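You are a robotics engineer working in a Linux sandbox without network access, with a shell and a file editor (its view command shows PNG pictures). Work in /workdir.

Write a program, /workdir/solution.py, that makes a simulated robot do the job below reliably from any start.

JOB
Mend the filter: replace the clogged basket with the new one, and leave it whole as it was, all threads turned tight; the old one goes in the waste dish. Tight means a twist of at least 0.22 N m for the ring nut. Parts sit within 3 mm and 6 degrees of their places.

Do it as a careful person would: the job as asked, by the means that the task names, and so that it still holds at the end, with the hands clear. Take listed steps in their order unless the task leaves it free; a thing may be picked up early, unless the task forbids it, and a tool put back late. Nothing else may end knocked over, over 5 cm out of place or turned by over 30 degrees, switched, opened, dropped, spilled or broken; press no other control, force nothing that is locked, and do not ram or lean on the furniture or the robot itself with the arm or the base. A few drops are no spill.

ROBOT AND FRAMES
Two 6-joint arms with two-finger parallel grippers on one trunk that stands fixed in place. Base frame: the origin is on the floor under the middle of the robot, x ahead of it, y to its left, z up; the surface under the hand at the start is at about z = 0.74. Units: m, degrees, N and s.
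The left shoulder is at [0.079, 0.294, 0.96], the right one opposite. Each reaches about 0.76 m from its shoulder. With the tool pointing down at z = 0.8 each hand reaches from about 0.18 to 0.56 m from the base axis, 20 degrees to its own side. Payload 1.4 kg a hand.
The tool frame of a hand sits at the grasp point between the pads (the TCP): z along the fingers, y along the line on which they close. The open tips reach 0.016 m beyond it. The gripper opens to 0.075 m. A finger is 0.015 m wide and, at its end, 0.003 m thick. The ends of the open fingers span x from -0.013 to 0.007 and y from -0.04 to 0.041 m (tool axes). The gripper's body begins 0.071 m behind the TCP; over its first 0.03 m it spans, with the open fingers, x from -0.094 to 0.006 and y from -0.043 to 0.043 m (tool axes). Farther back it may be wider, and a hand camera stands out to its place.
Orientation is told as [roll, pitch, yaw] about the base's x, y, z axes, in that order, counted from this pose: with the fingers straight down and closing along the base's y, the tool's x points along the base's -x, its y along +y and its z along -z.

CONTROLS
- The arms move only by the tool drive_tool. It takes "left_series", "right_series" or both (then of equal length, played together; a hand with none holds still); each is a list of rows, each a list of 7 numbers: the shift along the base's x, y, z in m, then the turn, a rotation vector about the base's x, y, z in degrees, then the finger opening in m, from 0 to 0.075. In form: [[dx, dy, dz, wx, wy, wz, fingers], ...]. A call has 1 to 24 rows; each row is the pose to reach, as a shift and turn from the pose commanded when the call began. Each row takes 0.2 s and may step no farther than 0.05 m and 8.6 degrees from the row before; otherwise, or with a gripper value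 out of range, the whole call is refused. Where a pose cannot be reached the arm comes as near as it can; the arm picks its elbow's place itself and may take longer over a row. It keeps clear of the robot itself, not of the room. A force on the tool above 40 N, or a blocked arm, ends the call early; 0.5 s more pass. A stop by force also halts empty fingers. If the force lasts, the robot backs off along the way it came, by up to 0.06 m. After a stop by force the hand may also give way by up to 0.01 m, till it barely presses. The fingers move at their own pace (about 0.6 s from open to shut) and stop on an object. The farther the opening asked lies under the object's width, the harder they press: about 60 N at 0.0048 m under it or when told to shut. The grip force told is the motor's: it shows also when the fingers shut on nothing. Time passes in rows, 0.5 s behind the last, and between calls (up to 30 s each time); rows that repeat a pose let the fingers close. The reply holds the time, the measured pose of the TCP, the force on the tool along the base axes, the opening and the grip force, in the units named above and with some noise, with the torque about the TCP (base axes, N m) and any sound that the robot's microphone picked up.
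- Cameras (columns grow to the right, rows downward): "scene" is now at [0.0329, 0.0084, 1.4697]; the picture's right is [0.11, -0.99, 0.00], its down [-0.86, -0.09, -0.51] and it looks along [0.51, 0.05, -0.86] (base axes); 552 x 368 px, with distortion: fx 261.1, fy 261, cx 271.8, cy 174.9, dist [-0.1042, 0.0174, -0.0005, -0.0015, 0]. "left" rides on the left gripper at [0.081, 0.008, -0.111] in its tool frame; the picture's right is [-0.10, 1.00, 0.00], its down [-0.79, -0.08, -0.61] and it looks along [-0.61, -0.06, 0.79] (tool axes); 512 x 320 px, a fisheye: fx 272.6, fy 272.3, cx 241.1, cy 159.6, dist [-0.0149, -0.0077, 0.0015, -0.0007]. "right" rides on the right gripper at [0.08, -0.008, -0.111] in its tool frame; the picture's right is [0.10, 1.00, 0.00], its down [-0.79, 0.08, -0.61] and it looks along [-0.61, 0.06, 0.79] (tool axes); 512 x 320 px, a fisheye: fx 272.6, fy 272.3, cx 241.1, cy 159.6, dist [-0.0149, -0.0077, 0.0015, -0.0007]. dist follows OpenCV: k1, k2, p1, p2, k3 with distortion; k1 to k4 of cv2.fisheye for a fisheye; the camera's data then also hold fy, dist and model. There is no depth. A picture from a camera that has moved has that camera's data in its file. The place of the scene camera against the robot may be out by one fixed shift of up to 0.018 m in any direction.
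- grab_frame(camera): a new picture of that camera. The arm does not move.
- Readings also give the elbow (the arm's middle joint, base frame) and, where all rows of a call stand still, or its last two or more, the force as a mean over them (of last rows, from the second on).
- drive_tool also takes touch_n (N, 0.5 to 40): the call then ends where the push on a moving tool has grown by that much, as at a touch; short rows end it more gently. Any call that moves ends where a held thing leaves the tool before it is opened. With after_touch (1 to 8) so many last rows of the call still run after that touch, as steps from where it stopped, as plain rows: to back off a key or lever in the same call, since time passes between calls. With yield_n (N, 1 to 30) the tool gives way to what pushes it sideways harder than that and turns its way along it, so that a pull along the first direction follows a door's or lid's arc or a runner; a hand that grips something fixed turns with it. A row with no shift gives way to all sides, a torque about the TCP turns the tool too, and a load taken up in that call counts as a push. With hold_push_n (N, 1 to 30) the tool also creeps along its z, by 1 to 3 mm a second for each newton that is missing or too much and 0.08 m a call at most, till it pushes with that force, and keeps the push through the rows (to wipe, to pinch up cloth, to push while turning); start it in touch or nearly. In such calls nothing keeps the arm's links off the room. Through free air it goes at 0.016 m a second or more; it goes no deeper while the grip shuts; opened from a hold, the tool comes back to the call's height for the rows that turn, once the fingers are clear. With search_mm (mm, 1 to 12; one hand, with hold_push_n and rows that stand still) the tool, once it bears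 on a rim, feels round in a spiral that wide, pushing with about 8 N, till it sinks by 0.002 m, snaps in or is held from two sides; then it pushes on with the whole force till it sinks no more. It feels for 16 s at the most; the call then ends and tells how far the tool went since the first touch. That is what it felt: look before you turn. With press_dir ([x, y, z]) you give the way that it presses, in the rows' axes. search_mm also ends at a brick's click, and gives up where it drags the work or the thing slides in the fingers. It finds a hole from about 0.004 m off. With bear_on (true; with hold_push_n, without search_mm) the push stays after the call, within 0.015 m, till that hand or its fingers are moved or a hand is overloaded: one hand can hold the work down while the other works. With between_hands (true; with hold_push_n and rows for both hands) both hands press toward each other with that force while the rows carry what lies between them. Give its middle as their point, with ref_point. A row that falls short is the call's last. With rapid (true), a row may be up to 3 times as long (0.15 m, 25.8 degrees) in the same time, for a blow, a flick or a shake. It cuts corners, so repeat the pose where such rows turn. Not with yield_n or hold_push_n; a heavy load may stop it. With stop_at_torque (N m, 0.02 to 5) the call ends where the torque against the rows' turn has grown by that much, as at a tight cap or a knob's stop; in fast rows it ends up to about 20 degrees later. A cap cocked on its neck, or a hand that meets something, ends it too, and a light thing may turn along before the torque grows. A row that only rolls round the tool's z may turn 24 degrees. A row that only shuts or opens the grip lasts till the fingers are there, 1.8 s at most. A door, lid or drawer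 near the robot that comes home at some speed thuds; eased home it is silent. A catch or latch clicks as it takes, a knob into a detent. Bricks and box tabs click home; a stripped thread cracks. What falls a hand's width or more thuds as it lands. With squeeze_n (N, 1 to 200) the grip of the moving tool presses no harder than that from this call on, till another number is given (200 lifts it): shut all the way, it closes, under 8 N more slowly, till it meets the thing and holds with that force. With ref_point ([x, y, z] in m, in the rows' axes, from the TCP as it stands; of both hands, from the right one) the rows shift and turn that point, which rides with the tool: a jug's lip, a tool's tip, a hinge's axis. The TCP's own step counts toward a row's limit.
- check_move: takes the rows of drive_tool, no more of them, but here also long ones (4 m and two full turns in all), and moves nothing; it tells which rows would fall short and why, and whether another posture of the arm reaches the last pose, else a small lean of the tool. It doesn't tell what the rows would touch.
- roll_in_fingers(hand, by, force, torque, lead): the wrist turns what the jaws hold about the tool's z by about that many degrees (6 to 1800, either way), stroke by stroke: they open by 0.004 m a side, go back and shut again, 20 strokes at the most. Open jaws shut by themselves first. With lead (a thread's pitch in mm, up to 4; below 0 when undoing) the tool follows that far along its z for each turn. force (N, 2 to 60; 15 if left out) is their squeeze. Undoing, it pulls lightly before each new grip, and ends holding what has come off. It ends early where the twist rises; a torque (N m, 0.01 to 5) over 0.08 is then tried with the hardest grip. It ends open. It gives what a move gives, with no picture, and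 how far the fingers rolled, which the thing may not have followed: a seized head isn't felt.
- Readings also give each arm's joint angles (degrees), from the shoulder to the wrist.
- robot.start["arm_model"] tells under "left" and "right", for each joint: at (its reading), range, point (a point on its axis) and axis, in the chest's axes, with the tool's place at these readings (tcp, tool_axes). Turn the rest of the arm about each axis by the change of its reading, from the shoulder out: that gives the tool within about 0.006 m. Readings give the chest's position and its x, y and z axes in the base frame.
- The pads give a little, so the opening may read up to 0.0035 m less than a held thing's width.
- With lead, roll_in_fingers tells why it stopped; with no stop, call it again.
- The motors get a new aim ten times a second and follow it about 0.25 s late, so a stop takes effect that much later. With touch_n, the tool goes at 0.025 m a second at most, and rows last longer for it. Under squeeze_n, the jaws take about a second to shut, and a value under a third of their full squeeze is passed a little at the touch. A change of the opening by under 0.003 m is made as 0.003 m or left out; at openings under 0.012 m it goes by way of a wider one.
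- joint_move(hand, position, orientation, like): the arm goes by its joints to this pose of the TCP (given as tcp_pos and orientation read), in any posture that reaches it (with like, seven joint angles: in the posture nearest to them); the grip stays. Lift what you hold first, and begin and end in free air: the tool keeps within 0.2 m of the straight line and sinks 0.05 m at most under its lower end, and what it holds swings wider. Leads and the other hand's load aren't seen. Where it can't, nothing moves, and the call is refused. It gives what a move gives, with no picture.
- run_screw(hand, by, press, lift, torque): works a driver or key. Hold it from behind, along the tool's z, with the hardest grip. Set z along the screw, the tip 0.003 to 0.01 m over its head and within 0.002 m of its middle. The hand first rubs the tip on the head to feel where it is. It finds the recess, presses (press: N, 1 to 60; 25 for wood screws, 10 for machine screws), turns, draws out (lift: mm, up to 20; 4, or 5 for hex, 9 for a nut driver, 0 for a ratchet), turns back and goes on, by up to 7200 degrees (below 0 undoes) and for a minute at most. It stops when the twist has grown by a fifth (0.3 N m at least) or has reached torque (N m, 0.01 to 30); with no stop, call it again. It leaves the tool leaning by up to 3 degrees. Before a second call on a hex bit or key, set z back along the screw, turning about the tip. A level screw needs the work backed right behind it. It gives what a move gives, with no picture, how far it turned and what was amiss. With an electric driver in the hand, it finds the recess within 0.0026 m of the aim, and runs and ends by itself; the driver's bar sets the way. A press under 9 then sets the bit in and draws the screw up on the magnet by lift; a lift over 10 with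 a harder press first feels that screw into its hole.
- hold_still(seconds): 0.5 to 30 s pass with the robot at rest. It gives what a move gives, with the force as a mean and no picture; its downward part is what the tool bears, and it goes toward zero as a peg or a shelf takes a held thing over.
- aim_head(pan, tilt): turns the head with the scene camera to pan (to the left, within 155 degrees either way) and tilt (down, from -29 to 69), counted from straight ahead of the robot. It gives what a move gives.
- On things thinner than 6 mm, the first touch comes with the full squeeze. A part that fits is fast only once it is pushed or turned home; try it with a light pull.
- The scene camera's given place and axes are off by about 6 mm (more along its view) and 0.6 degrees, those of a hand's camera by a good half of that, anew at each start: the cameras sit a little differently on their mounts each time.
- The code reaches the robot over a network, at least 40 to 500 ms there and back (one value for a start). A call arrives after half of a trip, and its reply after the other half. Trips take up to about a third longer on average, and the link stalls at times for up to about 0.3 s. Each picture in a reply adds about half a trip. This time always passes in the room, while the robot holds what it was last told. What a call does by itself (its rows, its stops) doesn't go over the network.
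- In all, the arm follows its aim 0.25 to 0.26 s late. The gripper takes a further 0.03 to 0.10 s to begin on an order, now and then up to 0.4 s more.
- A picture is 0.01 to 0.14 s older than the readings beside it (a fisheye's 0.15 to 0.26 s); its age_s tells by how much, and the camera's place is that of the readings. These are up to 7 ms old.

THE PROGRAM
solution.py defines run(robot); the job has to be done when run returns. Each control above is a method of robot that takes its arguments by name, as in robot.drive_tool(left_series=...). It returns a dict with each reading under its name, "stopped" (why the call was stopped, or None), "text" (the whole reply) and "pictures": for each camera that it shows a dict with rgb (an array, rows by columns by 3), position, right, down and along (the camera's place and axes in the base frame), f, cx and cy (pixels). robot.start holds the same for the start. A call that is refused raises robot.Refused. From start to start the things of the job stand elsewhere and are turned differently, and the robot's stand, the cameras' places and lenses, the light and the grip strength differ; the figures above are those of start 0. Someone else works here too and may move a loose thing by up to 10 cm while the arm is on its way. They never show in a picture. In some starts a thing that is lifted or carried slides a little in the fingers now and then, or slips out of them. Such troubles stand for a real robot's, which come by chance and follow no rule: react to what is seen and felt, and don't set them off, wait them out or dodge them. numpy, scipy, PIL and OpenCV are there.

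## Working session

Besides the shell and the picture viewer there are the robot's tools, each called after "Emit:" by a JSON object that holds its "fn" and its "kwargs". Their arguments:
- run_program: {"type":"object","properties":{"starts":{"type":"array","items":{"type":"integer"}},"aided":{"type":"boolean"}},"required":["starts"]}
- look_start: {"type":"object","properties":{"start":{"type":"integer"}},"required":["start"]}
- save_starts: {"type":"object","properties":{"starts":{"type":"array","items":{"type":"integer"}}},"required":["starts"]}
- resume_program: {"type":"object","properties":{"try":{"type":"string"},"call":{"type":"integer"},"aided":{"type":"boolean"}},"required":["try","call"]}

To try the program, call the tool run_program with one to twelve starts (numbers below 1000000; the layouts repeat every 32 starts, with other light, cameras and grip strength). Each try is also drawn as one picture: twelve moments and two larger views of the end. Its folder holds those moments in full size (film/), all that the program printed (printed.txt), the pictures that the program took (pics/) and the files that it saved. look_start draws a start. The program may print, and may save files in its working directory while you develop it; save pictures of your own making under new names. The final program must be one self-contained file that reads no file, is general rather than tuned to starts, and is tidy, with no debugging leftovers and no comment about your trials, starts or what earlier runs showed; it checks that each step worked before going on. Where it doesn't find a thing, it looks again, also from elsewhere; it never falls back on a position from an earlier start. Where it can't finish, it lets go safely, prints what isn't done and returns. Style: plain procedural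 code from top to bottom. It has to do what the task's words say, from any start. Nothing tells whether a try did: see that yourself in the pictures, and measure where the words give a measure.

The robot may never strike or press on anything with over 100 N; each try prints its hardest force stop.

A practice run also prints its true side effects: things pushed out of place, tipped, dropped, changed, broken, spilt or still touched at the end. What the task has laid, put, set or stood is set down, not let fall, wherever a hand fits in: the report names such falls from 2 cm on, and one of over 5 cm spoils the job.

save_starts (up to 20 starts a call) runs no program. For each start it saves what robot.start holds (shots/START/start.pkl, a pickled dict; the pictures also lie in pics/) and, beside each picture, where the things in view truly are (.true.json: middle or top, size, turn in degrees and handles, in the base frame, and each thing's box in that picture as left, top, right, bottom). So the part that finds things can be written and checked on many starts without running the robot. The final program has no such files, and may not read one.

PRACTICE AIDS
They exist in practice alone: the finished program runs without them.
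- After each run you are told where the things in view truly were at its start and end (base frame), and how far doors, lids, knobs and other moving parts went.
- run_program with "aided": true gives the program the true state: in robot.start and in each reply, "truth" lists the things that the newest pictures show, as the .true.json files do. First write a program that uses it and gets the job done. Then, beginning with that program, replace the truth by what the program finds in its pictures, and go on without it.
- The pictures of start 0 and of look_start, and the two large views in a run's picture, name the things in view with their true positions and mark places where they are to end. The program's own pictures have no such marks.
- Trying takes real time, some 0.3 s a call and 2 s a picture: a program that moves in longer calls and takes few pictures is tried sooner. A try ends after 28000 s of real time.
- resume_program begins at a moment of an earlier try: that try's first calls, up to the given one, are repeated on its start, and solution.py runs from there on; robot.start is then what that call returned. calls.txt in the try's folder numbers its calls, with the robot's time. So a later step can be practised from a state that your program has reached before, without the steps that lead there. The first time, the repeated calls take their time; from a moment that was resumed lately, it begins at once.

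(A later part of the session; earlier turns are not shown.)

```bash
cd /workdir && cat src/10_head.py src/15_shapes.py src/25_table.py
```

```text
"""Replace the clogged basket of the suction filter."""
import cv2
import numpy as np
from scipy.ndimage import gaussian_filter1d, maximum_filter
from scipy.spatial.transform import Rotation

MM = 0.001
DEG = np.pi / 180
TABLE = 0.74
UP = np.array([0.0, 0.0, 1.0])
TOOL_DOWN = np.diag([-1.0, 1.0, -1.0])
JOINTS = [0, 1, 3, 4, 5, 6]
TIP = np.array([0.0015, 0.0, 0.016])    # middle of the fingertips, in the tool frame
WIDE = 0.075
TILT = 30 * DEG                         # forward lean of the working hand
HIGH = 0.19                             # height of the fingertips at which a held part clears everything


class Failed(Exception):
    """A step did not work and cannot be put right."""


    """A step did not work, but may at another try."""


def turn(vector):
    return Rotation.from_rotvec(vector).as_matrix()


def turn_of(matrix):
    return Rotation.from_matrix(matrix).as_rotvec()


def length(vector):
    return float(np.linalg.norm(vector))


def wrapped(angle, period=2 * np.pi):
    return (angle + period / 2) % period - period / 2


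def level(angle):
    """The horizontal unit vector with this heading."""
    return np.array([np.cos(angle), np.sin(angle), 0.0])


def over(point, height):
    """The point at this height over the table."""
    return np.array([point[0], point[1], TABLE + height])


# ---------------------------------------------------------------- shapes

def lathe(profile, at=(0, 0, 0), axes=np.eye(3)):
    """A turned piece. Rows: radius and height in mm, from the foot round the outside to the top, and
    the kind of edge there (1 a crease, 0 an outline only, -1 an outline from below only, -2 hidden)."""
    rows = np.array(profile, float)
    return dict(r=rows[:, 0] * MM, z=rows[:, 1] * MM, kind=rows[:, 2], at=np.array(at) * MM, axes=axes, core=None)


def slab(size, corner, profile):
    """A block with round corners. Rows as for a lathe, but with the inset from the side for the radius."""
    piece = lathe([(corner - inset, z, kind) for inset, z, kind in profile])
    return dict(piece, core=(np.array(size) / 2 - corner) * MM)


def raised(shape, height):
    return [dict(piece, at=piece['at'] + height * UP) for piece in shape]


def lowest(piece, axis):
    """How far above its origin the lowest point of a turned piece lies when its axis points this way."""
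    return (piece['z'] * axis[2] - piece['r'] * np.hypot(axis[0], axis[1])).min()


def axes_along(axis):
    return turn(np.arctan2(axis[1], axis[0]) * UP) @ turn([0, np.arctan2(np.hypot(axis[0], axis[1]), axis[2]), 0])


# In mm and in the tool frame: slices through a finger (z, least x, thickness), and the gripper's body and camera.
FINGER = np.array([(16, -5.5, 2), (-15, -27, 7.6), (-27, -35, 12.7), (-50, -51, 22.5), (-63, -60, 26)])
BODY = np.array([(x, y, -58 if x < -100 else -68) for x in np.linspace(-102, 7.5, 6) for y in np.linspace(-43, 43, 5)]
                + [(x, y, -86) for x in np.linspace(40, 106, 4) for y in np.linspace(-36, 36, 4)])
PIPE = [(0, -75.8, -2), (7.1, -75.8, 0), (9, -55, -2), (9, -26, -2)]
UNIT = [slab((160, 110), 14.8, [(10, 2.1, -2), (3.1, 2.1, 0), (0.9, 3, 0), (0, 5.2, 0), (0, 25.7, 0), (0.8, 27.5, 0),
                                (2.6, 28.3, 0), (14, 28.3, -2)]),
        lathe(PIPE, (0, 0, 44.2), turn([0, 90 * DEG, 0])),
        lathe(PIPE, (0, 0, 44.2), turn([0, -90 * DEG, 0])),
        lathe([(0, 32.4, -2), (26.65, 32.4, 1), (26.65, 73.5, -2), (26.2, 73.5, -2)]),
        lathe([(20.7, 73.5, -2), (26.2, 73.5, 1), (26.2, 79.9, 0), (20.7, 79.9, -2)]),
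        lathe([(18.2, 79.9, -2), (20.7, 79.9, 1), (20.7, 85.4, 0), (18.2, 85.4, 0), (18.2, 36, -2), (0, 36, -2)])]
NUT = [lathe([(27, 0, -1), (31, 0, 0), (31, 21.8, 0), (30.5, 22.3, 0), (23.9, 22.3, 0), (23.9, 19, -1), (27, 19, -2),
              (27, 0, -2)])]
DOME = [lathe([(21, 0, -2), (26.15, 0, 1), (26.15, 3.6, 0), (22.8, 3.6, -2), (22.8, 49.1, 0), (21.9, 52.5, 0),
               (19.4, 54.9, 0), (16, 55.8, 0), (0, 55.8, -2)])]
CONE = [lathe([(6, 0, -1), (16.15, 0, 0), (16.15, 1.7, 0), (9.5, 7.1, -2), (9.5, 18.8, 0), (6, 18.8, 0), (6, 0, -2)])]
STRAINER = [lathe([(6, 0, -1), (17.05, 0, 0), (17.05, 3.7, 0), (8.75, 3.7, -2), (8.75, 43.4, 0), (5.9, 43.4, 0),
                   (6, 0, -2)])]
BASKET = [lathe([(0, 0, -2), (17.1, 0, 0), (17.1, 23.3, 0), (14.5, 23.3, 0), (14.5, 3, -2), (5.3, 3, -2),
                 (5.3, 85.2, 0), (4.7, 87.5, 0), (3, 89.2, 0), (0.7, 89.8, 0), (0, 89.8, -2)])]
DISH = [slab((119.5, 100), 17.2, [(15, 4.3, -2), (1.8, 4.3, 0), (0, 25, 0), (15, 25, -2)])]


def loose(shape, seat, gates, standing, fallen, width, squeeze):
    """A loose part. In mm: the height of its foot over the table when mounted, the heights at which the foot first
    and last passes something on its way there, how far from the foot the fingertips go when it stands and when it
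    has fallen, and its width there."""
    return dict(shape=shape, seat=seat * MM, gates=np.array(gates) * MM, grip=standing * MM, hold=fallen * MM,
                width=width * MM, squeeze=squeeze, radius=shape[0]['r'].max(), height=shape[0]['z'].max(),
                carry=(max(gates[0], 100) + 20) * MM)


PARTS = {'ring nut': loose(NUT, 71, (136, 84), 4, 11, 61.2, 20),
         'dome': loose(DOME, 80.3, (126, 85.4), 17, 32, 46, 15),
         'splash cone': loose(CONE, 103.7, (126, 126), 10.5, 15.5, 18.7, 12),
         'strainer': loose(STRAINER, 60, (126, 85.4), 34, 29, 17.3, 12),
         'clogged basket': loose(BASKET, 36, (85.4, 85.4), 65, 50, 10.4, 15),
         'new basket': loose(BASKET, 36, (85.4, 85.4), 65, 50, 10.4, 15)}
WARM_COLOURED = {'splash cone': True, 'strainer': True, 'clogged basket': True, 'new basket': False}
COVERS = ['ring nut', 'dome', 'splash cone', 'strainer']    # what has to come off, in that order
NUT_DOWN = 65 * MM                                          # height of the nut's foot when it is screwed home
FLOOR = 6 * MM                                              # height of the floors of tray and dish
WHOLE = UNIT + raised(NUT, NUT_DOWN) + raised(DOME, PARTS['dome']['seat'])


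def search(view, shape, places, headings=(0.0,), error=7):
    """The best fit of an upright shape near any of these places, or None."""
    spin = 8 if len(headings) > 1 else 0
    fits = [fit_shape(view, shape, place, turn(heading * UP), doubt(error, error, 1, 0.5, spin), 1)
            for place in places for heading in headings]
    fits = [fit for fit in fits if fit and fit['match'] > 0.55 and fit['count'] >= 20]
    return max(fits, key=lambda fit: fit['score'], default=None)


def directions(step):
    """Unit vectors all round, about this far apart."""
    return [np.sin(lean) * level(heading) + np.cos(lean) * UP for lean in np.linspace(0, np.pi, int(np.pi / step) + 2)
            for heading in np.linspace(0, 2 * np.pi, int(2 * np.pi * np.sin(lean) / step) + 1, endpoint=False)]


def likely_poses(view, shape, spot, floors):
    """A dozen different poses in which a turned shape could rest near a spot, on one of these floors."""
    guesses, poses = [], []
    for axis in directions(0.01 / np.hypot(shape[0]['r'], shape[0]['z']).max()):
        for floor in floors:
            p, R = over(spot, floor - lowest(shape[0], axis)), axes_along(axis)
            found = first_guesses(view, lambda at, axes: outline(view, shape, at, axes), p, R, doubt(16, 16), 1)
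            guesses += [(score + 10 * (axis[2] == 1), p + np.r_[16 * MM * z, 0], R) for score, z in found]
    for _, p, R in sorted(guesses, key=lambda guess: -guess[0]):
        if len(poses) < 12 and all(length(p - at) > 0.012 or length((R - axes)[:, 2]) > 0.3 for at, axes in poses):
            poses.append((p, R))
    return poses


def search_poses(views, part, spot, floors):
    """Fits of a part that rests in any way near a spot, each borne out by at least two views, the best first."""
    shape = [dict(piece, z=piece['z'] - part['height'] / 2) for piece in part['shape']]
    results = []
    for first in range(2):
        for p, R in likely_poses(views[first], shape, spot, floors):
            for error in (6, 3):
                fits = []
                for view in views[first:] + views[:first]:
                    fit = fit_shape(view, shape, p, R, doubt(error, error, error, 4, 4), 2)
                    if fit and fit['count'] >= 20:
                        p, R = fit['p'], fit['R']
                        fits.append(fit)
            if len(fits) > 1:
                count, hits = sum(fit['count'] for fit in fits), sum(fit['count'] * fit['match'] for fit in fits)
                foot = p - part['height'] / 2 * R[:, 2]
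                results.append(dict(p=foot, R=R, match=hits / count, score=hits - count / 2))
    return sorted(results, key=lambda result: -result['score'])


def colour_fits(views, name, fit):
    """Whether the stem of a fitted part is brown, yellow or orange just if it should be."""
    stem = fit['p'] + np.linspace(0.5, 0.95, 10)[:, None] * PARTS[name]['height'] * fit['R'][:, 2]
    colours = [view['rgb'][v, u][seen] for view in views for v, u, seen in [pixel_index(view, project(view, stem))]]
    red, _, blue = np.vstack(colours + [[1, 1, 1]]).T + 1.0
    return name not in WARM_COLOURED or WARM_COLOURED[name] == (np.median(red / blue) > 1.35)


def around(centre, radius):
    """Places that cover a disc closely enough for a search."""
    steps = np.arange(-5, 6) * 0.032
    return [centre + [x, y, 0] for x in steps for y in steps if np.hypot(x, y) < radius + 0.005]


def heading_of(axes):
    return np.arctan2(axes[1, 0], axes[0, 0])


# ---------------------------------------------------------------- the table from above

CELL = 4 * MM
GRID = np.stack(np.meshgrid(np.arange(0.1, 0.9, CELL), np.arange(-0.5, 0.8, CELL), TABLE, indexing='ij'), -1)[:, :, 0]
HEADINGS = np.arange(0, 180, 20) * DEG


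def plan_of(view, height):
    """The logarithm of the picture's colours, redrawn on a plane over the table."""
    uv = project(view, GRID + height * UP).astype(np.float32)
    colours = cv2.remap(view['rgb'], uv[..., 0], uv[..., 1], cv2.INTER_LINEAR, borderMode=cv2.BORDER_REPLICATE)
    return cv2.GaussianBlur(np.log(colours.astype(np.float32) + 8), (0, 0), 1)


def patches(view, channel, height):
    """The middles of the patches that are strongly red (channel 0) or blue (channel 2), the largest first."""
    plan = plan_of(view, height)
    tint = plan[..., channel] - plan.mean(2)
    usual, strong = np.percentile(tint, [60, 99.7])
    count, labels = cv2.connectedComponents((tint > 0.55 * usual + 0.45 * strong).astype(np.uint8))
    cells = sorted((GRID[labels == k] for k in range(1, count)), key=len, reverse=True)
    return [patch.mean(0) for patch in cells[:4] if len(patch) > 12]


def large_pieces(mask, cells):
    _, labels, stats, _ = cv2.connectedComponentsWithStats(mask.astype(np.uint8))
    return mask & (stats[labels, cv2.CC_STAT_AREA] > cells)


def covered(view, things, plane, margin):
    """The cells of a plane over the table that upright things (foot, radius, height) hide from the camera."""
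    hidden = np.zeros(GRID.shape[:2], bool)
    for foot, radius, height in things:
        for z in foot[2] + np.linspace(0, height, 8):
            scale = (view['p'][2] - TABLE - plane) / (view['p'][2] - z)
            shadow = view['p'] + scale * (foot - view['p'])
            hidden |= np.linalg.norm((GRID - shadow)[..., :2], axis=2) < scale * radius + margin
    return hidden


def changes(view, before, known):
    """The spots, with their strengths, at which a picture differs from an earlier plan, known things apart."""
    change = plan_of(view, 0.02) - before
    change -= np.median(change, (0, 1))
    size = np.minimum(np.linalg.norm(4 * change - 3 * change.mean(2, keepdims=True), axis=2), 0.8)
    size = cv2.GaussianBlur(size * ~covered(view, known, 0.02, 0.01), (0, 0), 3)
    peaks = (size == maximum_filter(size, 15)) & (size > 0.17)
    return list(zip(GRID[peaks], size[peaks]))


def map_table(view, known):
    """For each cell of the grid, how far the bare table reaches round it, and how far off the nearest large
    thing is that isn't one of the known ones."""
    plan = plan_of(view, 0)
    tint = plan - plan.mean(2, keepdims=True)
    vivid = plan + 5 * cv2.GaussianBlur(tint, (0, 0), 1)
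    steep = np.sqrt((cv2.Sobel(vivid, cv2.CV_32F, 1, 0) ** 2 + cv2.Sobel(vivid, cv2.CV_32F, 0, 1) ** 2).mean(2)) / 8
    smooth = cv2.morphologyEx((steep < 0.04).astype(np.uint8), cv2.MORPH_OPEN, disc(3))
    near = np.min([np.linalg.norm((GRID - middle)[..., :2], axis=2) for middle, _, _ in known], 0) < 0.15
    alike = np.linalg.norm(tint - np.median(tint[near & (smooth > 0)], 0), axis=2) < 0.04
    _, labels = cv2.connectedComponents(smooth, connectivity=4)
    share = np.bincount(labels.ravel(), alike.ravel()) / np.bincount(labels.ravel())
    bare = large_pieces((smooth > 0) & (share[labels] > 0.4) & np.isin(labels, labels[near]), 400)
    bare = ~large_pieces(~bare, 60)
    top = np.zeros_like(smooth)
    cv2.fillConvexPoly(top, cv2.convexHull(cv2.findNonZero(bare.astype(np.uint8))), 1)
    strange = (top > 0) & ~bare & ~covered(view, known, 0, 0.025)
    strange = large_pieces(cv2.morphologyEx(strange.astype(np.uint8), cv2.MORPH_OPEN, disc(5)) > 0, 900)
    return [cv2.distanceTransform(mask.astype(np.uint8), cv2.DIST_L2, 5) * CELL for mask in (bare, ~strange)]
```

```bash
cd /workdir && cat src/30_arm.py src/35_plan.py
```

```text
# ---------------------------------------------------------------- arms

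def arm_pose(hand, q):
    """The tool's pose at these joint angles, and how it moves with each joint."""
    model = hand['model']
    R, t, axes, points = np.eye(3), np.zeros(3), [], []
    for j, angle in zip(JOINTS, q):
        axis, point = np.array(model['axis'][j]) / length(model['axis'][j]), np.array(model['point'][j])
        axes.append(R @ axis)
        points.append(R @ point + t)
        spin = turn(axis * (angle - model['at'][j] * DEG))
        t = t + R @ (point - spin @ point)
        R = R @ spin
    p = R @ model['tcp'] + t
    motion = np.vstack([np.cross(axes, p - np.array(points)).T, np.array(axes).T])
    return p + hand['chest'], R @ turn(turn_of(np.array(model['tool_axes']).T)), motion


def arm_angles(hand, p, R, q):
    """Joint angles near q for a tool pose, or None where it is out of comfortable reach."""
    low, high = np.array([hand['model']['range'][j] for j in JOINTS]).T * DEG
    low[2] = 22 * DEG
    scale = np.array([1, 1, 1, 0.3, 0.3, 0.3])
    for _ in range(40):
        at, axes, motion = arm_pose(hand, q)
        miss = np.r_[p - at, turn_of(R @ axes.T)] * scale
        if length(miss) < 1e-5:
            return q
        motion = motion * scale[:, None]
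        step = np.linalg.solve(motion.T @ motion + 2e-5 * np.eye(6), motion.T @ miss)
        q = np.clip(q + step * min(1, 0.4 / np.abs(step).max()), low + 2 * DEG, high - 2 * DEG)
    return None


def take_readings(hand, reply):
    side = hand['side']
    hand['q'] = np.array(reply[side + '_joint angles'])[JOINTS] * DEG
    hand['p'] = np.array(reply[side + '_tcp_pos'], float)
    hand['R'] = Rotation.from_euler('xyz', reply[side + '_orientation'], degrees=True).as_matrix() @ TOOL_DOWN
    hand['width'] = reply[side + '_width']
    hand['force'] = np.array(reply[side + '_wrist_force'], float)
    hand['torque'] = np.array(reply[side + '_torque'], float)


def lose_aim(hand):
    """Take the reading for the commanded pose, as after a call that ended early."""
    hand['aim'] = (hand['p'], hand['R'])
    hand['lag'] = (np.zeros(3), np.eye(3))


def new_hand(robot, side, bench):
    """All that is known of one arm. Its 'error' holds six joint offsets, a shift of the whole arm, and the
    filter unit's x, y and heading as this hand sees them; 'cov' is their covariance."""
    hand = dict(robot=robot, side=side, model=robot.start['arm_model'][side], opening=WIDE, error=np.zeros(12),
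                chest=np.array(robot.start['chest position'], float), held=None, bench=bench, mount=None)
    take_readings(hand, robot.start)
    hand['shoulder'] = np.array(hand['model']['point'][0]) + hand['chest']
    lose_aim(hand)
    hand['q_seen'] = hand['q']
    spread = np.diag(np.r_[np.array([0.8, 0.8, 0.8, 3, 3, 3]) * DEG, np.full(3, 6 * MM), np.zeros(3)])
    spread[6:9, :6] = -arm_pose(hand, hand['q'])[2][:3] @ spread[:6, :6]
    hand['cov'] = spread @ spread.T
    return hand


def true_pose(hand):
    """Where the tool really is, by its readings and the errors learnt from pictures."""
    p0, R0, _ = arm_pose(hand, hand['q'])
    p1, R1, _ = arm_pose(hand, hand['q'] + hand['error'][:6])
    return hand['p'] + p1 - p0 + hand['error'][6:9], R1 @ R0.T @ hand['R']


def tip_of(hand):
    p, R = true_pose(hand)
    return p + R @ TIP


def reading_for(hand, p, R):
    """The pose that will be read when the tool really is at p, R; None if that is out of reach."""
    offsets = hand['error'][:6]
    q = arm_angles(hand, p - hand['error'][6:9], R, hand['q'] + offsets)
    if q is None:
        return None
    at, axes, _ = arm_pose(hand, q - offsets)
    return None if arm_angles(hand, at, axes, q) is None else (at, axes)


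def posed(tip, heading, tilt=TILT):
    """The tool pose with the fingertips at this point, leaning forward along a heading."""
    R = turn(heading * UP) @ turn([0, -tilt, 0]) @ TOOL_DOWN
    return tip - R @ TIP, R


def heading_to(hand, point):
    return np.arctan2(point[1] - hand['shoulder'][1], point[0] - hand['shoulder'][0])


def rows_for(hand, aims):
    p0, R0 = hand['aim']
    rows = [np.r_[p - p0, turn_of(R @ R0.T) / DEG, hand['opening']].tolist() for p, R in aims]
    return {hand['side'] + '_series': rows}


def can_take(hand, poses):
    """Whether the arm can take these true poses one after the other."""
    readings = [reading_for(hand, *pose) for pose in poses]
    if not all(readings):
        return False
    way = glide(hand, hand['aim'], readings[0], 0.15, 25 * DEG) + readings[1:]
    return 'fall short' not in hand['robot'].check_move(**rows_for(hand, way))['text']


def slipped_out(hand):
    return hand['held'] and hand['width'] < PARTS[hand['held']['name']]['width'] - 4 * MM


def send(hand, aims, opening=None, **options):
    """Drive through these commanded poses; gives False if the arm stopped short."""
    if opening is not None:
        hand['opening'] = float(np.clip(opening, 0, WIDE))
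    aims = [pose for a, b in zip([hand['aim']] + aims, aims) for pose in glide(hand, a, b, 0.049, 8.4 * DEG)]
    for first in range(0, len(aims), 24):
        batch = aims[first:first + 24]
        reply = hand['robot'].drive_tool(**rows_for(hand, batch), **options)
        take_readings(hand, reply)
        hand['aim'] = batch[-1]
        short = reply['stopped'] or 'out of reach' in reply['text']
        if short:
            lose_aim(hand)
        if slipped_out(hand):
            raise Again('the %s slipped out of the fingers' % hand['held']['name'])
        if short:
            return False
    return True


def glide(hand, start, end, step, sweep=7.5 * DEG):
    """Poses in even steps from one pose to another, the fingertips keeping their distance from the shoulder."""
    (p0, R0), (p1, R1) = start, end
    tips = p0 + R0 @ TIP, p1 + R1 @ TIP
    swing = heading_to(hand, tips[1]) - heading_to(hand, tips[0])
    a, b = tips[0] - hand['shoulder'], turn(-swing * UP) @ (tips[1] - hand['shoulder'])
    spin = turn_of(turn(-swing * UP) @ R1 @ R0.T)
    count = int(max(1.1 * length(tips[1] - tips[0]) / step, (abs(swing) + length(spin)) / sweep)) + 1
    poses = []
    for share in np.arange(1, count + 1) / count:
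        R = turn(share * swing * UP) @ turn(share * spin) @ R0
        poses.append((hand['shoulder'] + turn(share * swing * UP) @ (a + share * (b - a)) - R @ TIP, R))
    return poses


def aim_for(hand, pose):
    """The pose to command so that the tool comes to this true pose."""
    reading = reading_for(hand, *pose)
    if reading is None:
        raise Failed('the %s hand cannot reach %s' % (hand['side'], np.round(pose[0], 3)))
    return reading[0] + hand['lag'][0], hand['lag'][1] @ reading[1]


def go(hand, pose, opening=None, step=0.035, rest=1):
    """Move to a true pose of the tool."""
    for _ in range(2):
        aim = aim_for(hand, pose)
        if send(hand, glide(hand, hand['aim'], aim, step) + [aim] * rest, opening):
            return
        if length(true_pose(hand)[0] - pose[0]) < 0.015:
            return
        if length(hand['force']) > 25:
            break
    raise Again('the %s hand did not get to %s' % (hand['side'], np.round(pose[0], 3)))


def settle(hand, pose, sideways=0.5 * MM, upright=1.0 * MM, point=TIP, tries=10):
    """Work the joints' friction off with small steps until a point of the tool is where the pose has it."""
    for _ in range(tries):
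        p, R = true_pose(hand)
        miss = pose[0] + pose[1] @ point - p - R @ point
        spin = turn_of(pose[1] @ R.T)
        if length(miss[:2]) < sideways and abs(miss[2]) < upright or length(hand['aim'][0] - hand['p']) > 0.028:
            break
        aim_p, aim_R = hand['aim']
        new_R = turn(0.3 * spin) @ aim_R
        send(hand, [(aim_p + aim_R @ point + 0.7 * miss - new_R @ point, new_R)])
    hand['lag'] = (hand['aim'][0] - hand['p'], hand['aim'][1] @ hand['R'].T)


def set_jaws(hand, opening, **options):
    send(hand, [hand['aim']] * 2, opening, **options)


def place_view(hand, view):
    p, R = true_pose(hand)
    return dict(view, p=p + R @ hand['mount'][0], R=R @ hand['mount'][1])


def look(hand):
    """A new picture from the hand's camera, at its true pose and with the gripper blocked out."""
    view = place_view(hand, view_of(hand['robot'].grab_frame(camera=hand['side'])['pictures'][hand['side']]))
    return block_gripper(view, *true_pose(hand), hand['width'])


def unit_pose(hand):
    x, y, heading = hand['error'][9:]
    return np.array([x, y, TABLE]), turn(heading * UP)


def sight_unit(hand, view, shape, moved=0.0):
    """Learn the arm's errors and the unit's place from a picture of the unit; gives the fit, or None.
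    moved (mm) is how far the unit may have gone since it was last seen."""
    way = min(length(hand['q'] - hand['q_seen']) / (40 * DEG), 1.5) + 0.1
    drift = np.r_[np.array([0.05, 0.08, 0.08, 0.2, 0.2, 0.2]) * DEG, np.full(3, 0.6 * MM)] * np.sqrt(way)
    cov = hand['cov'] + np.diag(np.r_[drift, moved * MM, moved * MM, moved * 0.6 * DEG] ** 2 + 1e-14)
    root = np.linalg.cholesky(cov)
    p, R = unit_pose(hand)
    motion = arm_pose(hand, hand['q'] + hand['error'][:6])[2]
    effect = np.zeros((6, 12))
    effect[:3, :6] = -motion[:3] - np.cross(motion[3:].T, p - true_pose(hand)[0]).T
    effect[3:, :6] = -motion[3:]
    effect[:3, 6:9] = -np.eye(3)
    effect[[0, 1, 5], [9, 10, 11]] = 1
    fit = fit_shape(view, shape, p, R, effect @ root, 4)
    if fit is None or fit['match'] < 0.5 or fit['count'] < 50:
        return None
    hand['error'] = hand['error'] + root @ fit['z']
    fit = refine(place_view(hand, view), lambda at, axes: outline(place_view(hand, view), shape, at, axes),
                 *unit_pose(hand), effect @ root, np.zeros(12)) or fit
    hand['error'] = hand['error'] + root @ fit['z']
    hand['cov'] = root @ fit['left'] @ root.T
    hand['q_seen'] = hand['q']
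    return fit


# ---------------------------------------------------------------- finding things

def easy_pose(hand, tip, swing=0.0, tilt=TILT):
    """A pose that the arm can take with the fingertips at or near this point, turned so far from its own direction."""
    heading, radius = heading_to(hand, tip), length((tip - hand['shoulder'])[:2])
    tip = tip + (np.clip(radius, 0.24, 0.48) - radius) * level(heading)
    poses = [posed(tip, heading + swing, tilt + more * DEG) for more in (0, 8, 16, 24, -8, -16)]
    return next((pose for pose in poses if reading_for(hand, *pose)), posed(tip, heading))


def rise(hand, height, step=0.015):
    """Up till the fingertips are at least this high over the table; straight up as far as the arm allows."""
    p, R = true_pose(hand)
    lack = TABLE + height - tip_of(hand)[2]
    way = next((way for way in np.arange(lack, 3 * MM, -0.015) if reading_for(hand, p + way * UP, R)), 0)
    if way:
        go(hand, (p + way * UP, R), step=step, rest=0)
    if lack - way > 3 * MM:
        go(hand, easy_pose(hand, over(tip_of(hand), height)), step=0.02, rest=0)


def park(hand):
    """Out of the way of the head's camera and of the other arm."""
    side = np.sign(hand['shoulder'][1])
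    rise(hand, 0.2)
    go(hand, posed(over(hand['shoulder'] + 0.27 * level(side * 38 * DEG), 0.24), side * 30 * DEG, 15 * DEG), rest=0)


def look_with_head(hand):
    return view_of(hand['robot'].grab_frame(camera='scene')['pictures']['scene'])


def unit_shape(bench):
    """The unit with those parts on it that show."""
    mounted = bench['mounted']
    shown = [name for name in mounted if name in ('ring nut', 'dome') or 'dome' not in mounted]
    return UNIT + [piece for name in shown for piece in raised(PARTS[name]['shape'], mounted[name])]


def survey(hand):
    """Find the unit, the dish, the tray and the bare table with the head's camera."""
    bench = hand['bench']
    park(hand)
    for pan, tilt in ((10, 55), (0, 48), (20, 62)):
        hand['robot'].aim_head(pan=pan, tilt=tilt)
        view = look_with_head(hand)
        unit = search(view, WHOLE, patches(view, 2, 0.08), HEADINGS, 10)
        dish = search(view, DISH, patches(view, 0, 0.015)[:2], HEADINGS, 5)
        trays = [middle for middle in patches(view, 2, FLOOR) if unit and length((middle - unit['p'])[:2]) > 0.1]
        if unit and dish and trays:
            break
    else:
        raise Failed('the filter, the dish and the tray are not all to be seen')
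    hand['error'][9:] = unit['p'][0], unit['p'][1], heading_of(unit['R'])
    bench.update(dish=over(dish['p'], 0), tray=over(trays[0], 0), shift=np.zeros(3), plan=plan_of(view, 0.02))
    bench['room'], bench['apart'] = map_table(view, [(unit['p'], 0.097, 0.05), (unit['p'], 0.03, 0.136),
                                                     (dish['p'], 0.07, 0.027), (trays[0], 0.065, 0.096)])


def view_from(hand, point, swing=0.0, back=0.12, height=0.2, tilt=10 * DEG):
    """Take the hand to where its camera has a point of the table in view, and look."""
    heading = heading_to(hand, point) + swing
    tip = over(point - back * level(heading), height + (PARTS[hand['held']['name']]['grip'] if hand['held'] else 0))
    rise(hand, tip[2] - TABLE - 0.01)
    go(hand, easy_pose(hand, tip, heading - heading_to(hand, tip), tilt), None if hand['held'] else WIDE, step=0.04)
    return look(hand)


def find_mount(hand):
    """Where the hand's camera sits on the tool, from the open fingers in its picture."""
    for tilt in (0, 15 * DEG, 30 * DEG):
        if tilt:
            go(hand, posed(tip_of(hand), heading_to(hand, tip_of(hand)), tilt))
        view = view_of(hand['robot'].grab_frame(camera=hand['side'])['pictures'][hand['side']])
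        fit = fit_edges(view, finger_edges, hand['p'], hand['R'], doubt(3.5, 3.5, 3.5, 0.2, 0.2), 5)
        if fit and fit['match'] > 0.7:
            hand['mount'] = ((view['p'] - fit['p']) @ fit['R'], fit['R'].T @ view['R'])
            return
    raise Failed('the %s camera does not show its fingers' % hand['side'])


def find_unit(hand, moved):
    """Learn the unit's place and the arm's errors by looking at it from three sides."""
    shape = unit_shape(hand['bench'])
    sightings = 0
    for swing, back, height, tilt in [(0, 0.12, 0.2, 10), (30, 0.08, 0.16, 30), (-30, 0.08, 0.16, 30)] * 2:
        if not sightings:
            back, height, tilt = 0.12, 0.2, 10
        view = view_from(hand, unit_pose(hand)[0], swing * DEG, back, height, tilt * DEG)
        fit = sight_unit(hand, view, shape, 1.0 if sightings else moved)
        if not fit:
            sightings = 0
            fit = search(view, shape, around(unit_pose(hand)[0], 0.12), HEADINGS)
            if fit:
                hand['error'][9:] = fit['p'][0], fit['p'][1], heading_of(fit['R'])
                fit = sight_unit(hand, view, shape, 6)
        sightings += fit is not None
        if sightings == 3:
            return
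    raise Failed('the filter unit is not to be found')


def look_for(hand, name, spot):
    """Look at a spot from three sides; gives the best fit of the part there, however it rests, or None."""
    part, distance = PARTS[name], length((spot - unit_pose(hand)[0])[:2])
    floors = [0.03, 0.055, 0.08, 0.105, 0.13] if distance < 0.02 else [0.003, 0.028] if distance < 0.12 else [0.003]
    views = [dict(view_from(hand, spot, swing * DEG, 0.07, 0.16, 20 * DEG), solids=solids_of(hand))
             for swing in (35, -35, 0)]
    others = [piece for piece in solids_of(hand) if piece['at'][2] < TABLE + 0.05]
    for fit in search_poses(views, part, spot, floors):
        sunk = TABLE - fit['p'][2] - lowest(part['shape'][0], fit['R'][:, 2])
        middle = fit['p'] + part['height'] / 2 * fit['R'][:, 2]
        if sunk < 0.02 and gap(others, middle) > 0 and colour_fits(views, name, fit):
            return dict(fit, p=fit['p'] + max(sunk, 0) * UP)
    return None


def suspect_spots(hand, near):
    """Where a part could have got to: on the unit, or where the head's camera shows a change. The likeliest first."""
    bench, unit = hand['bench'], unit_pose(hand)[0]
    park(hand)
    known = [(foot - bench['shift'], PARTS[name]['radius'], PARTS[name]['height'])
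             for name, foot in bench['places'].items()]
    known += [(unit - bench['shift'], 0.03, 0.136), (tip_of(hand), 0.075, 0.2), (hand['shoulder'], 0.1, 0.2)]
    spots = [(spot + bench['shift'], size) for spot, size in changes(look_with_head(hand), bench['plan'], known)
             if length((spot - hand['shoulder'])[:2]) < 0.72 and abs(spot[1]) < 0.7]
    spots = sorted(spots + [(unit, 0)], key=lambda entry: length((entry[0] - near)[:2]) - 0.3 * entry[1])
    return [spot for spot, _ in spots[:5]]


def find_part(hand, name, near):
    """The fit of a part, which is looked for at one spot and then wherever else it could be."""
    spots, fits = [over(near, 0)], []
    for spot in spots:
        fit = look_for(hand, name, spot)
        if fit and fit['match'] > 0.72:
            return fit
        fits += [fit] if fit and fit['match'] > 0.58 else []
        if len(spots) == 1:
            spots += suspect_spots(hand, near)
    if not fits:
        raise Failed('the %s is not to be found' % name)
    return max(fits, key=lambda fit: fit['score'])


def find_dish(hand):
    bench = hand['bench']
    for swing, back in ((0, 0.14), (30 * DEG, 0.14), (-30 * DEG, 0.14)):
        view = view_from(hand, bench['dish'], swing, back, 0.13, 20 * DEG)
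        view = dict(view, solids=solids_of(hand))
        for radius in (0, 0.13):
            fit = search(view, DISH, around(bench['dish'], radius), HEADINGS)
            if fit and fit['match'] > 0.65:
                bench['dish'] = over(fit['p'], 0)
                return fit
    raise Failed('the waste dish is not to be found')


# ---------------------------------------------------------------- room to work

def solids_of(hand, unit=True, without=None):
    """The pieces of the unit and of the parts, each at its place."""
    p, R = unit_pose(hand)
    feet = dict(hand['bench']['places'], **{name: p + height * UP for name, height in hand['bench']['mounted'].items()})
    solids = placed(UNIT, p, R) if unit else []
    for name, foot in feet.items():
        if name != without:
            solids += placed(PARTS[name]['shape'], foot, R)
    if hand['held'] and hand['held']['name'] != without:
        solids += placed(PARTS[hand['held']['name']]['shape'], *held_pose(hand))
    return solids


def obstacles(hand, without):
    bench = hand['bench']
    return solids_of(hand, without=without) + [lathe([(70, 0, -2), (70, 27, -2)], bench['dish'] / MM),
                                               lathe([(65, 0, -2), (65, 10, -2)], bench['tray'] / MM)]


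def gap(things, points):
    """How far these points stay from the cylinders and blocks round the things."""
    gaps = []
    for piece in things:
        q = (np.reshape(points, (-1, 3)) - piece['at']) @ piece['axes']
        aside = np.maximum(np.abs(q[:, :2]) - (0 if piece['core'] is None else piece['core']), 0)
        beyond = np.maximum(q[:, 2] - piece['z'].max(), piece['z'].min() - q[:, 2])
        gaps.append(np.maximum(np.hypot(*aside.T) - piece['r'].max(), beyond).min())
    return min(gaps)


def map_value(bench, key, points):
    """The least that one of the table's maps holds at these points."""
    cells = np.round((np.reshape(points, (-1, 3)) - bench['shift'] - GRID[0, 0])[:, :2] / CELL).astype(int)
    return bench[key][tuple(np.clip(cells, 0, np.array(GRID.shape[:2]) - 1).T)].min()


def hand_points(pose, opening=WIDE):
    """Points all over the fingers, the gripper's body and its camera."""
    z = np.arange(16.0, -64, -8)
    far, thick = np.interp(-z, -FINGER[:, 0], FINGER[:, 1]), np.interp(-z, -FINGER[:, 0], FINGER[:, 2])
    fingers = [np.c_[far + share * (7.5 - far), side * (opening / 2 / MM + outer * thick), z]
               for side in (-1, 1) for share in (0, 0.5, 1) for outer in (0, 1)]
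    return pose[0] + np.vstack(fingers + [BODY]) * MM @ pose[1].T


def hand_gap(hand, things, name, foot, heading, tilt=TILT):
    """How far the open hand stays from other things while it grips a part that stands here."""
    points = hand_points(posed(foot + PARTS[name]['grip'] * UP, heading, tilt))
    return min(gap(things, np.vstack([points, points - 0.025 * level(heading) + 0.015 * UP])),
               map_value(hand['bench'], 'apart', points))


def reaches(hand, name, foot, heading, tilt=TILT):
    """Whether the hand can grip a part that stands here and lift it."""
    part = PARTS[name]
    tips = [over(foot, part['carry'] + part['grip'] + 0.005), foot - 0.035 * level(heading) + part['height'] * UP,
            foot - 0.012 * level(heading) + (part['grip'] - 0.01) * UP]
    return can_take(hand, [posed(tip, heading, tilt) for tip in tips])


def way_to_grip(hand, name, foot):
    """The heading and tilt at which the hand has room to grip a standing part, or None."""
    things = obstacles(hand, name)
    ways = [(heading_to(hand, foot) + swing * DEG, tilt * DEG) for tilt in (30, 40, 20, 46)
            for swing in (0, 20, -20, 40, -40, 60, -60)]
    gaps = {way: min(hand_gap(hand, things, name, foot, *way), 0.012) for way in ways}
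    ways.sort(key=lambda way: -gaps[way])
    return next((way for way in ways if gaps[way] > 0 and reaches(hand, name, foot, *way)), None)


def free_spots(hand, name, best_reach, other=None):
    """Places on the table for a part, the best first, where the other hand, if one is given, has room too."""
    bench, things, start = hand['bench'], obstacles(hand, name), tip_of(hand)
    radius = PARTS[name]['radius']
    rated, spots = [], []
    for reach in np.arange(0.3, 0.57, 0.02):
        for heading in np.arange(-70, 60, 2.5) * DEG:
            spot = over(hand['shoulder'] + reach * level(heading), 0)
            room = min(map_value(bench, 'room', spot) - 0.01, gap(things, spot)) - radius
            if room < 0.005 or other and length((spot - other['shoulder'])[:2]) > 0.57:
                continue
            way = glide(hand, posed(start, heading), posed(spot, heading), 0.03)[2:] + [posed(spot, heading)]
            gaps = [hand_gap(one, things, name, spot, heading_to(one, spot)) for one in (hand, other) if one]
            room = min(room, *gaps, map_value(bench, 'apart', [p for p, _ in way]) - 0.05, 0.04)
            rated.append((room - 0.06 * abs(reach - best_reach) - 0.02 * abs(heading), spot))
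    for _, spot in sorted(rated, key=lambda entry: -entry[0]):
        if all(length(spot - better) > 0.025 for better in spots):
            spots.append(spot)
    return spots


def free_spot(hand, name, other=None):
    for spot in free_spots(hand, name, 0.47, other):
        if all(reaches(one, name, spot, heading_to(one, spot)) for one in (hand, other) if one):
            return spot
    raise Failed('there is no room for the ' + name)
```

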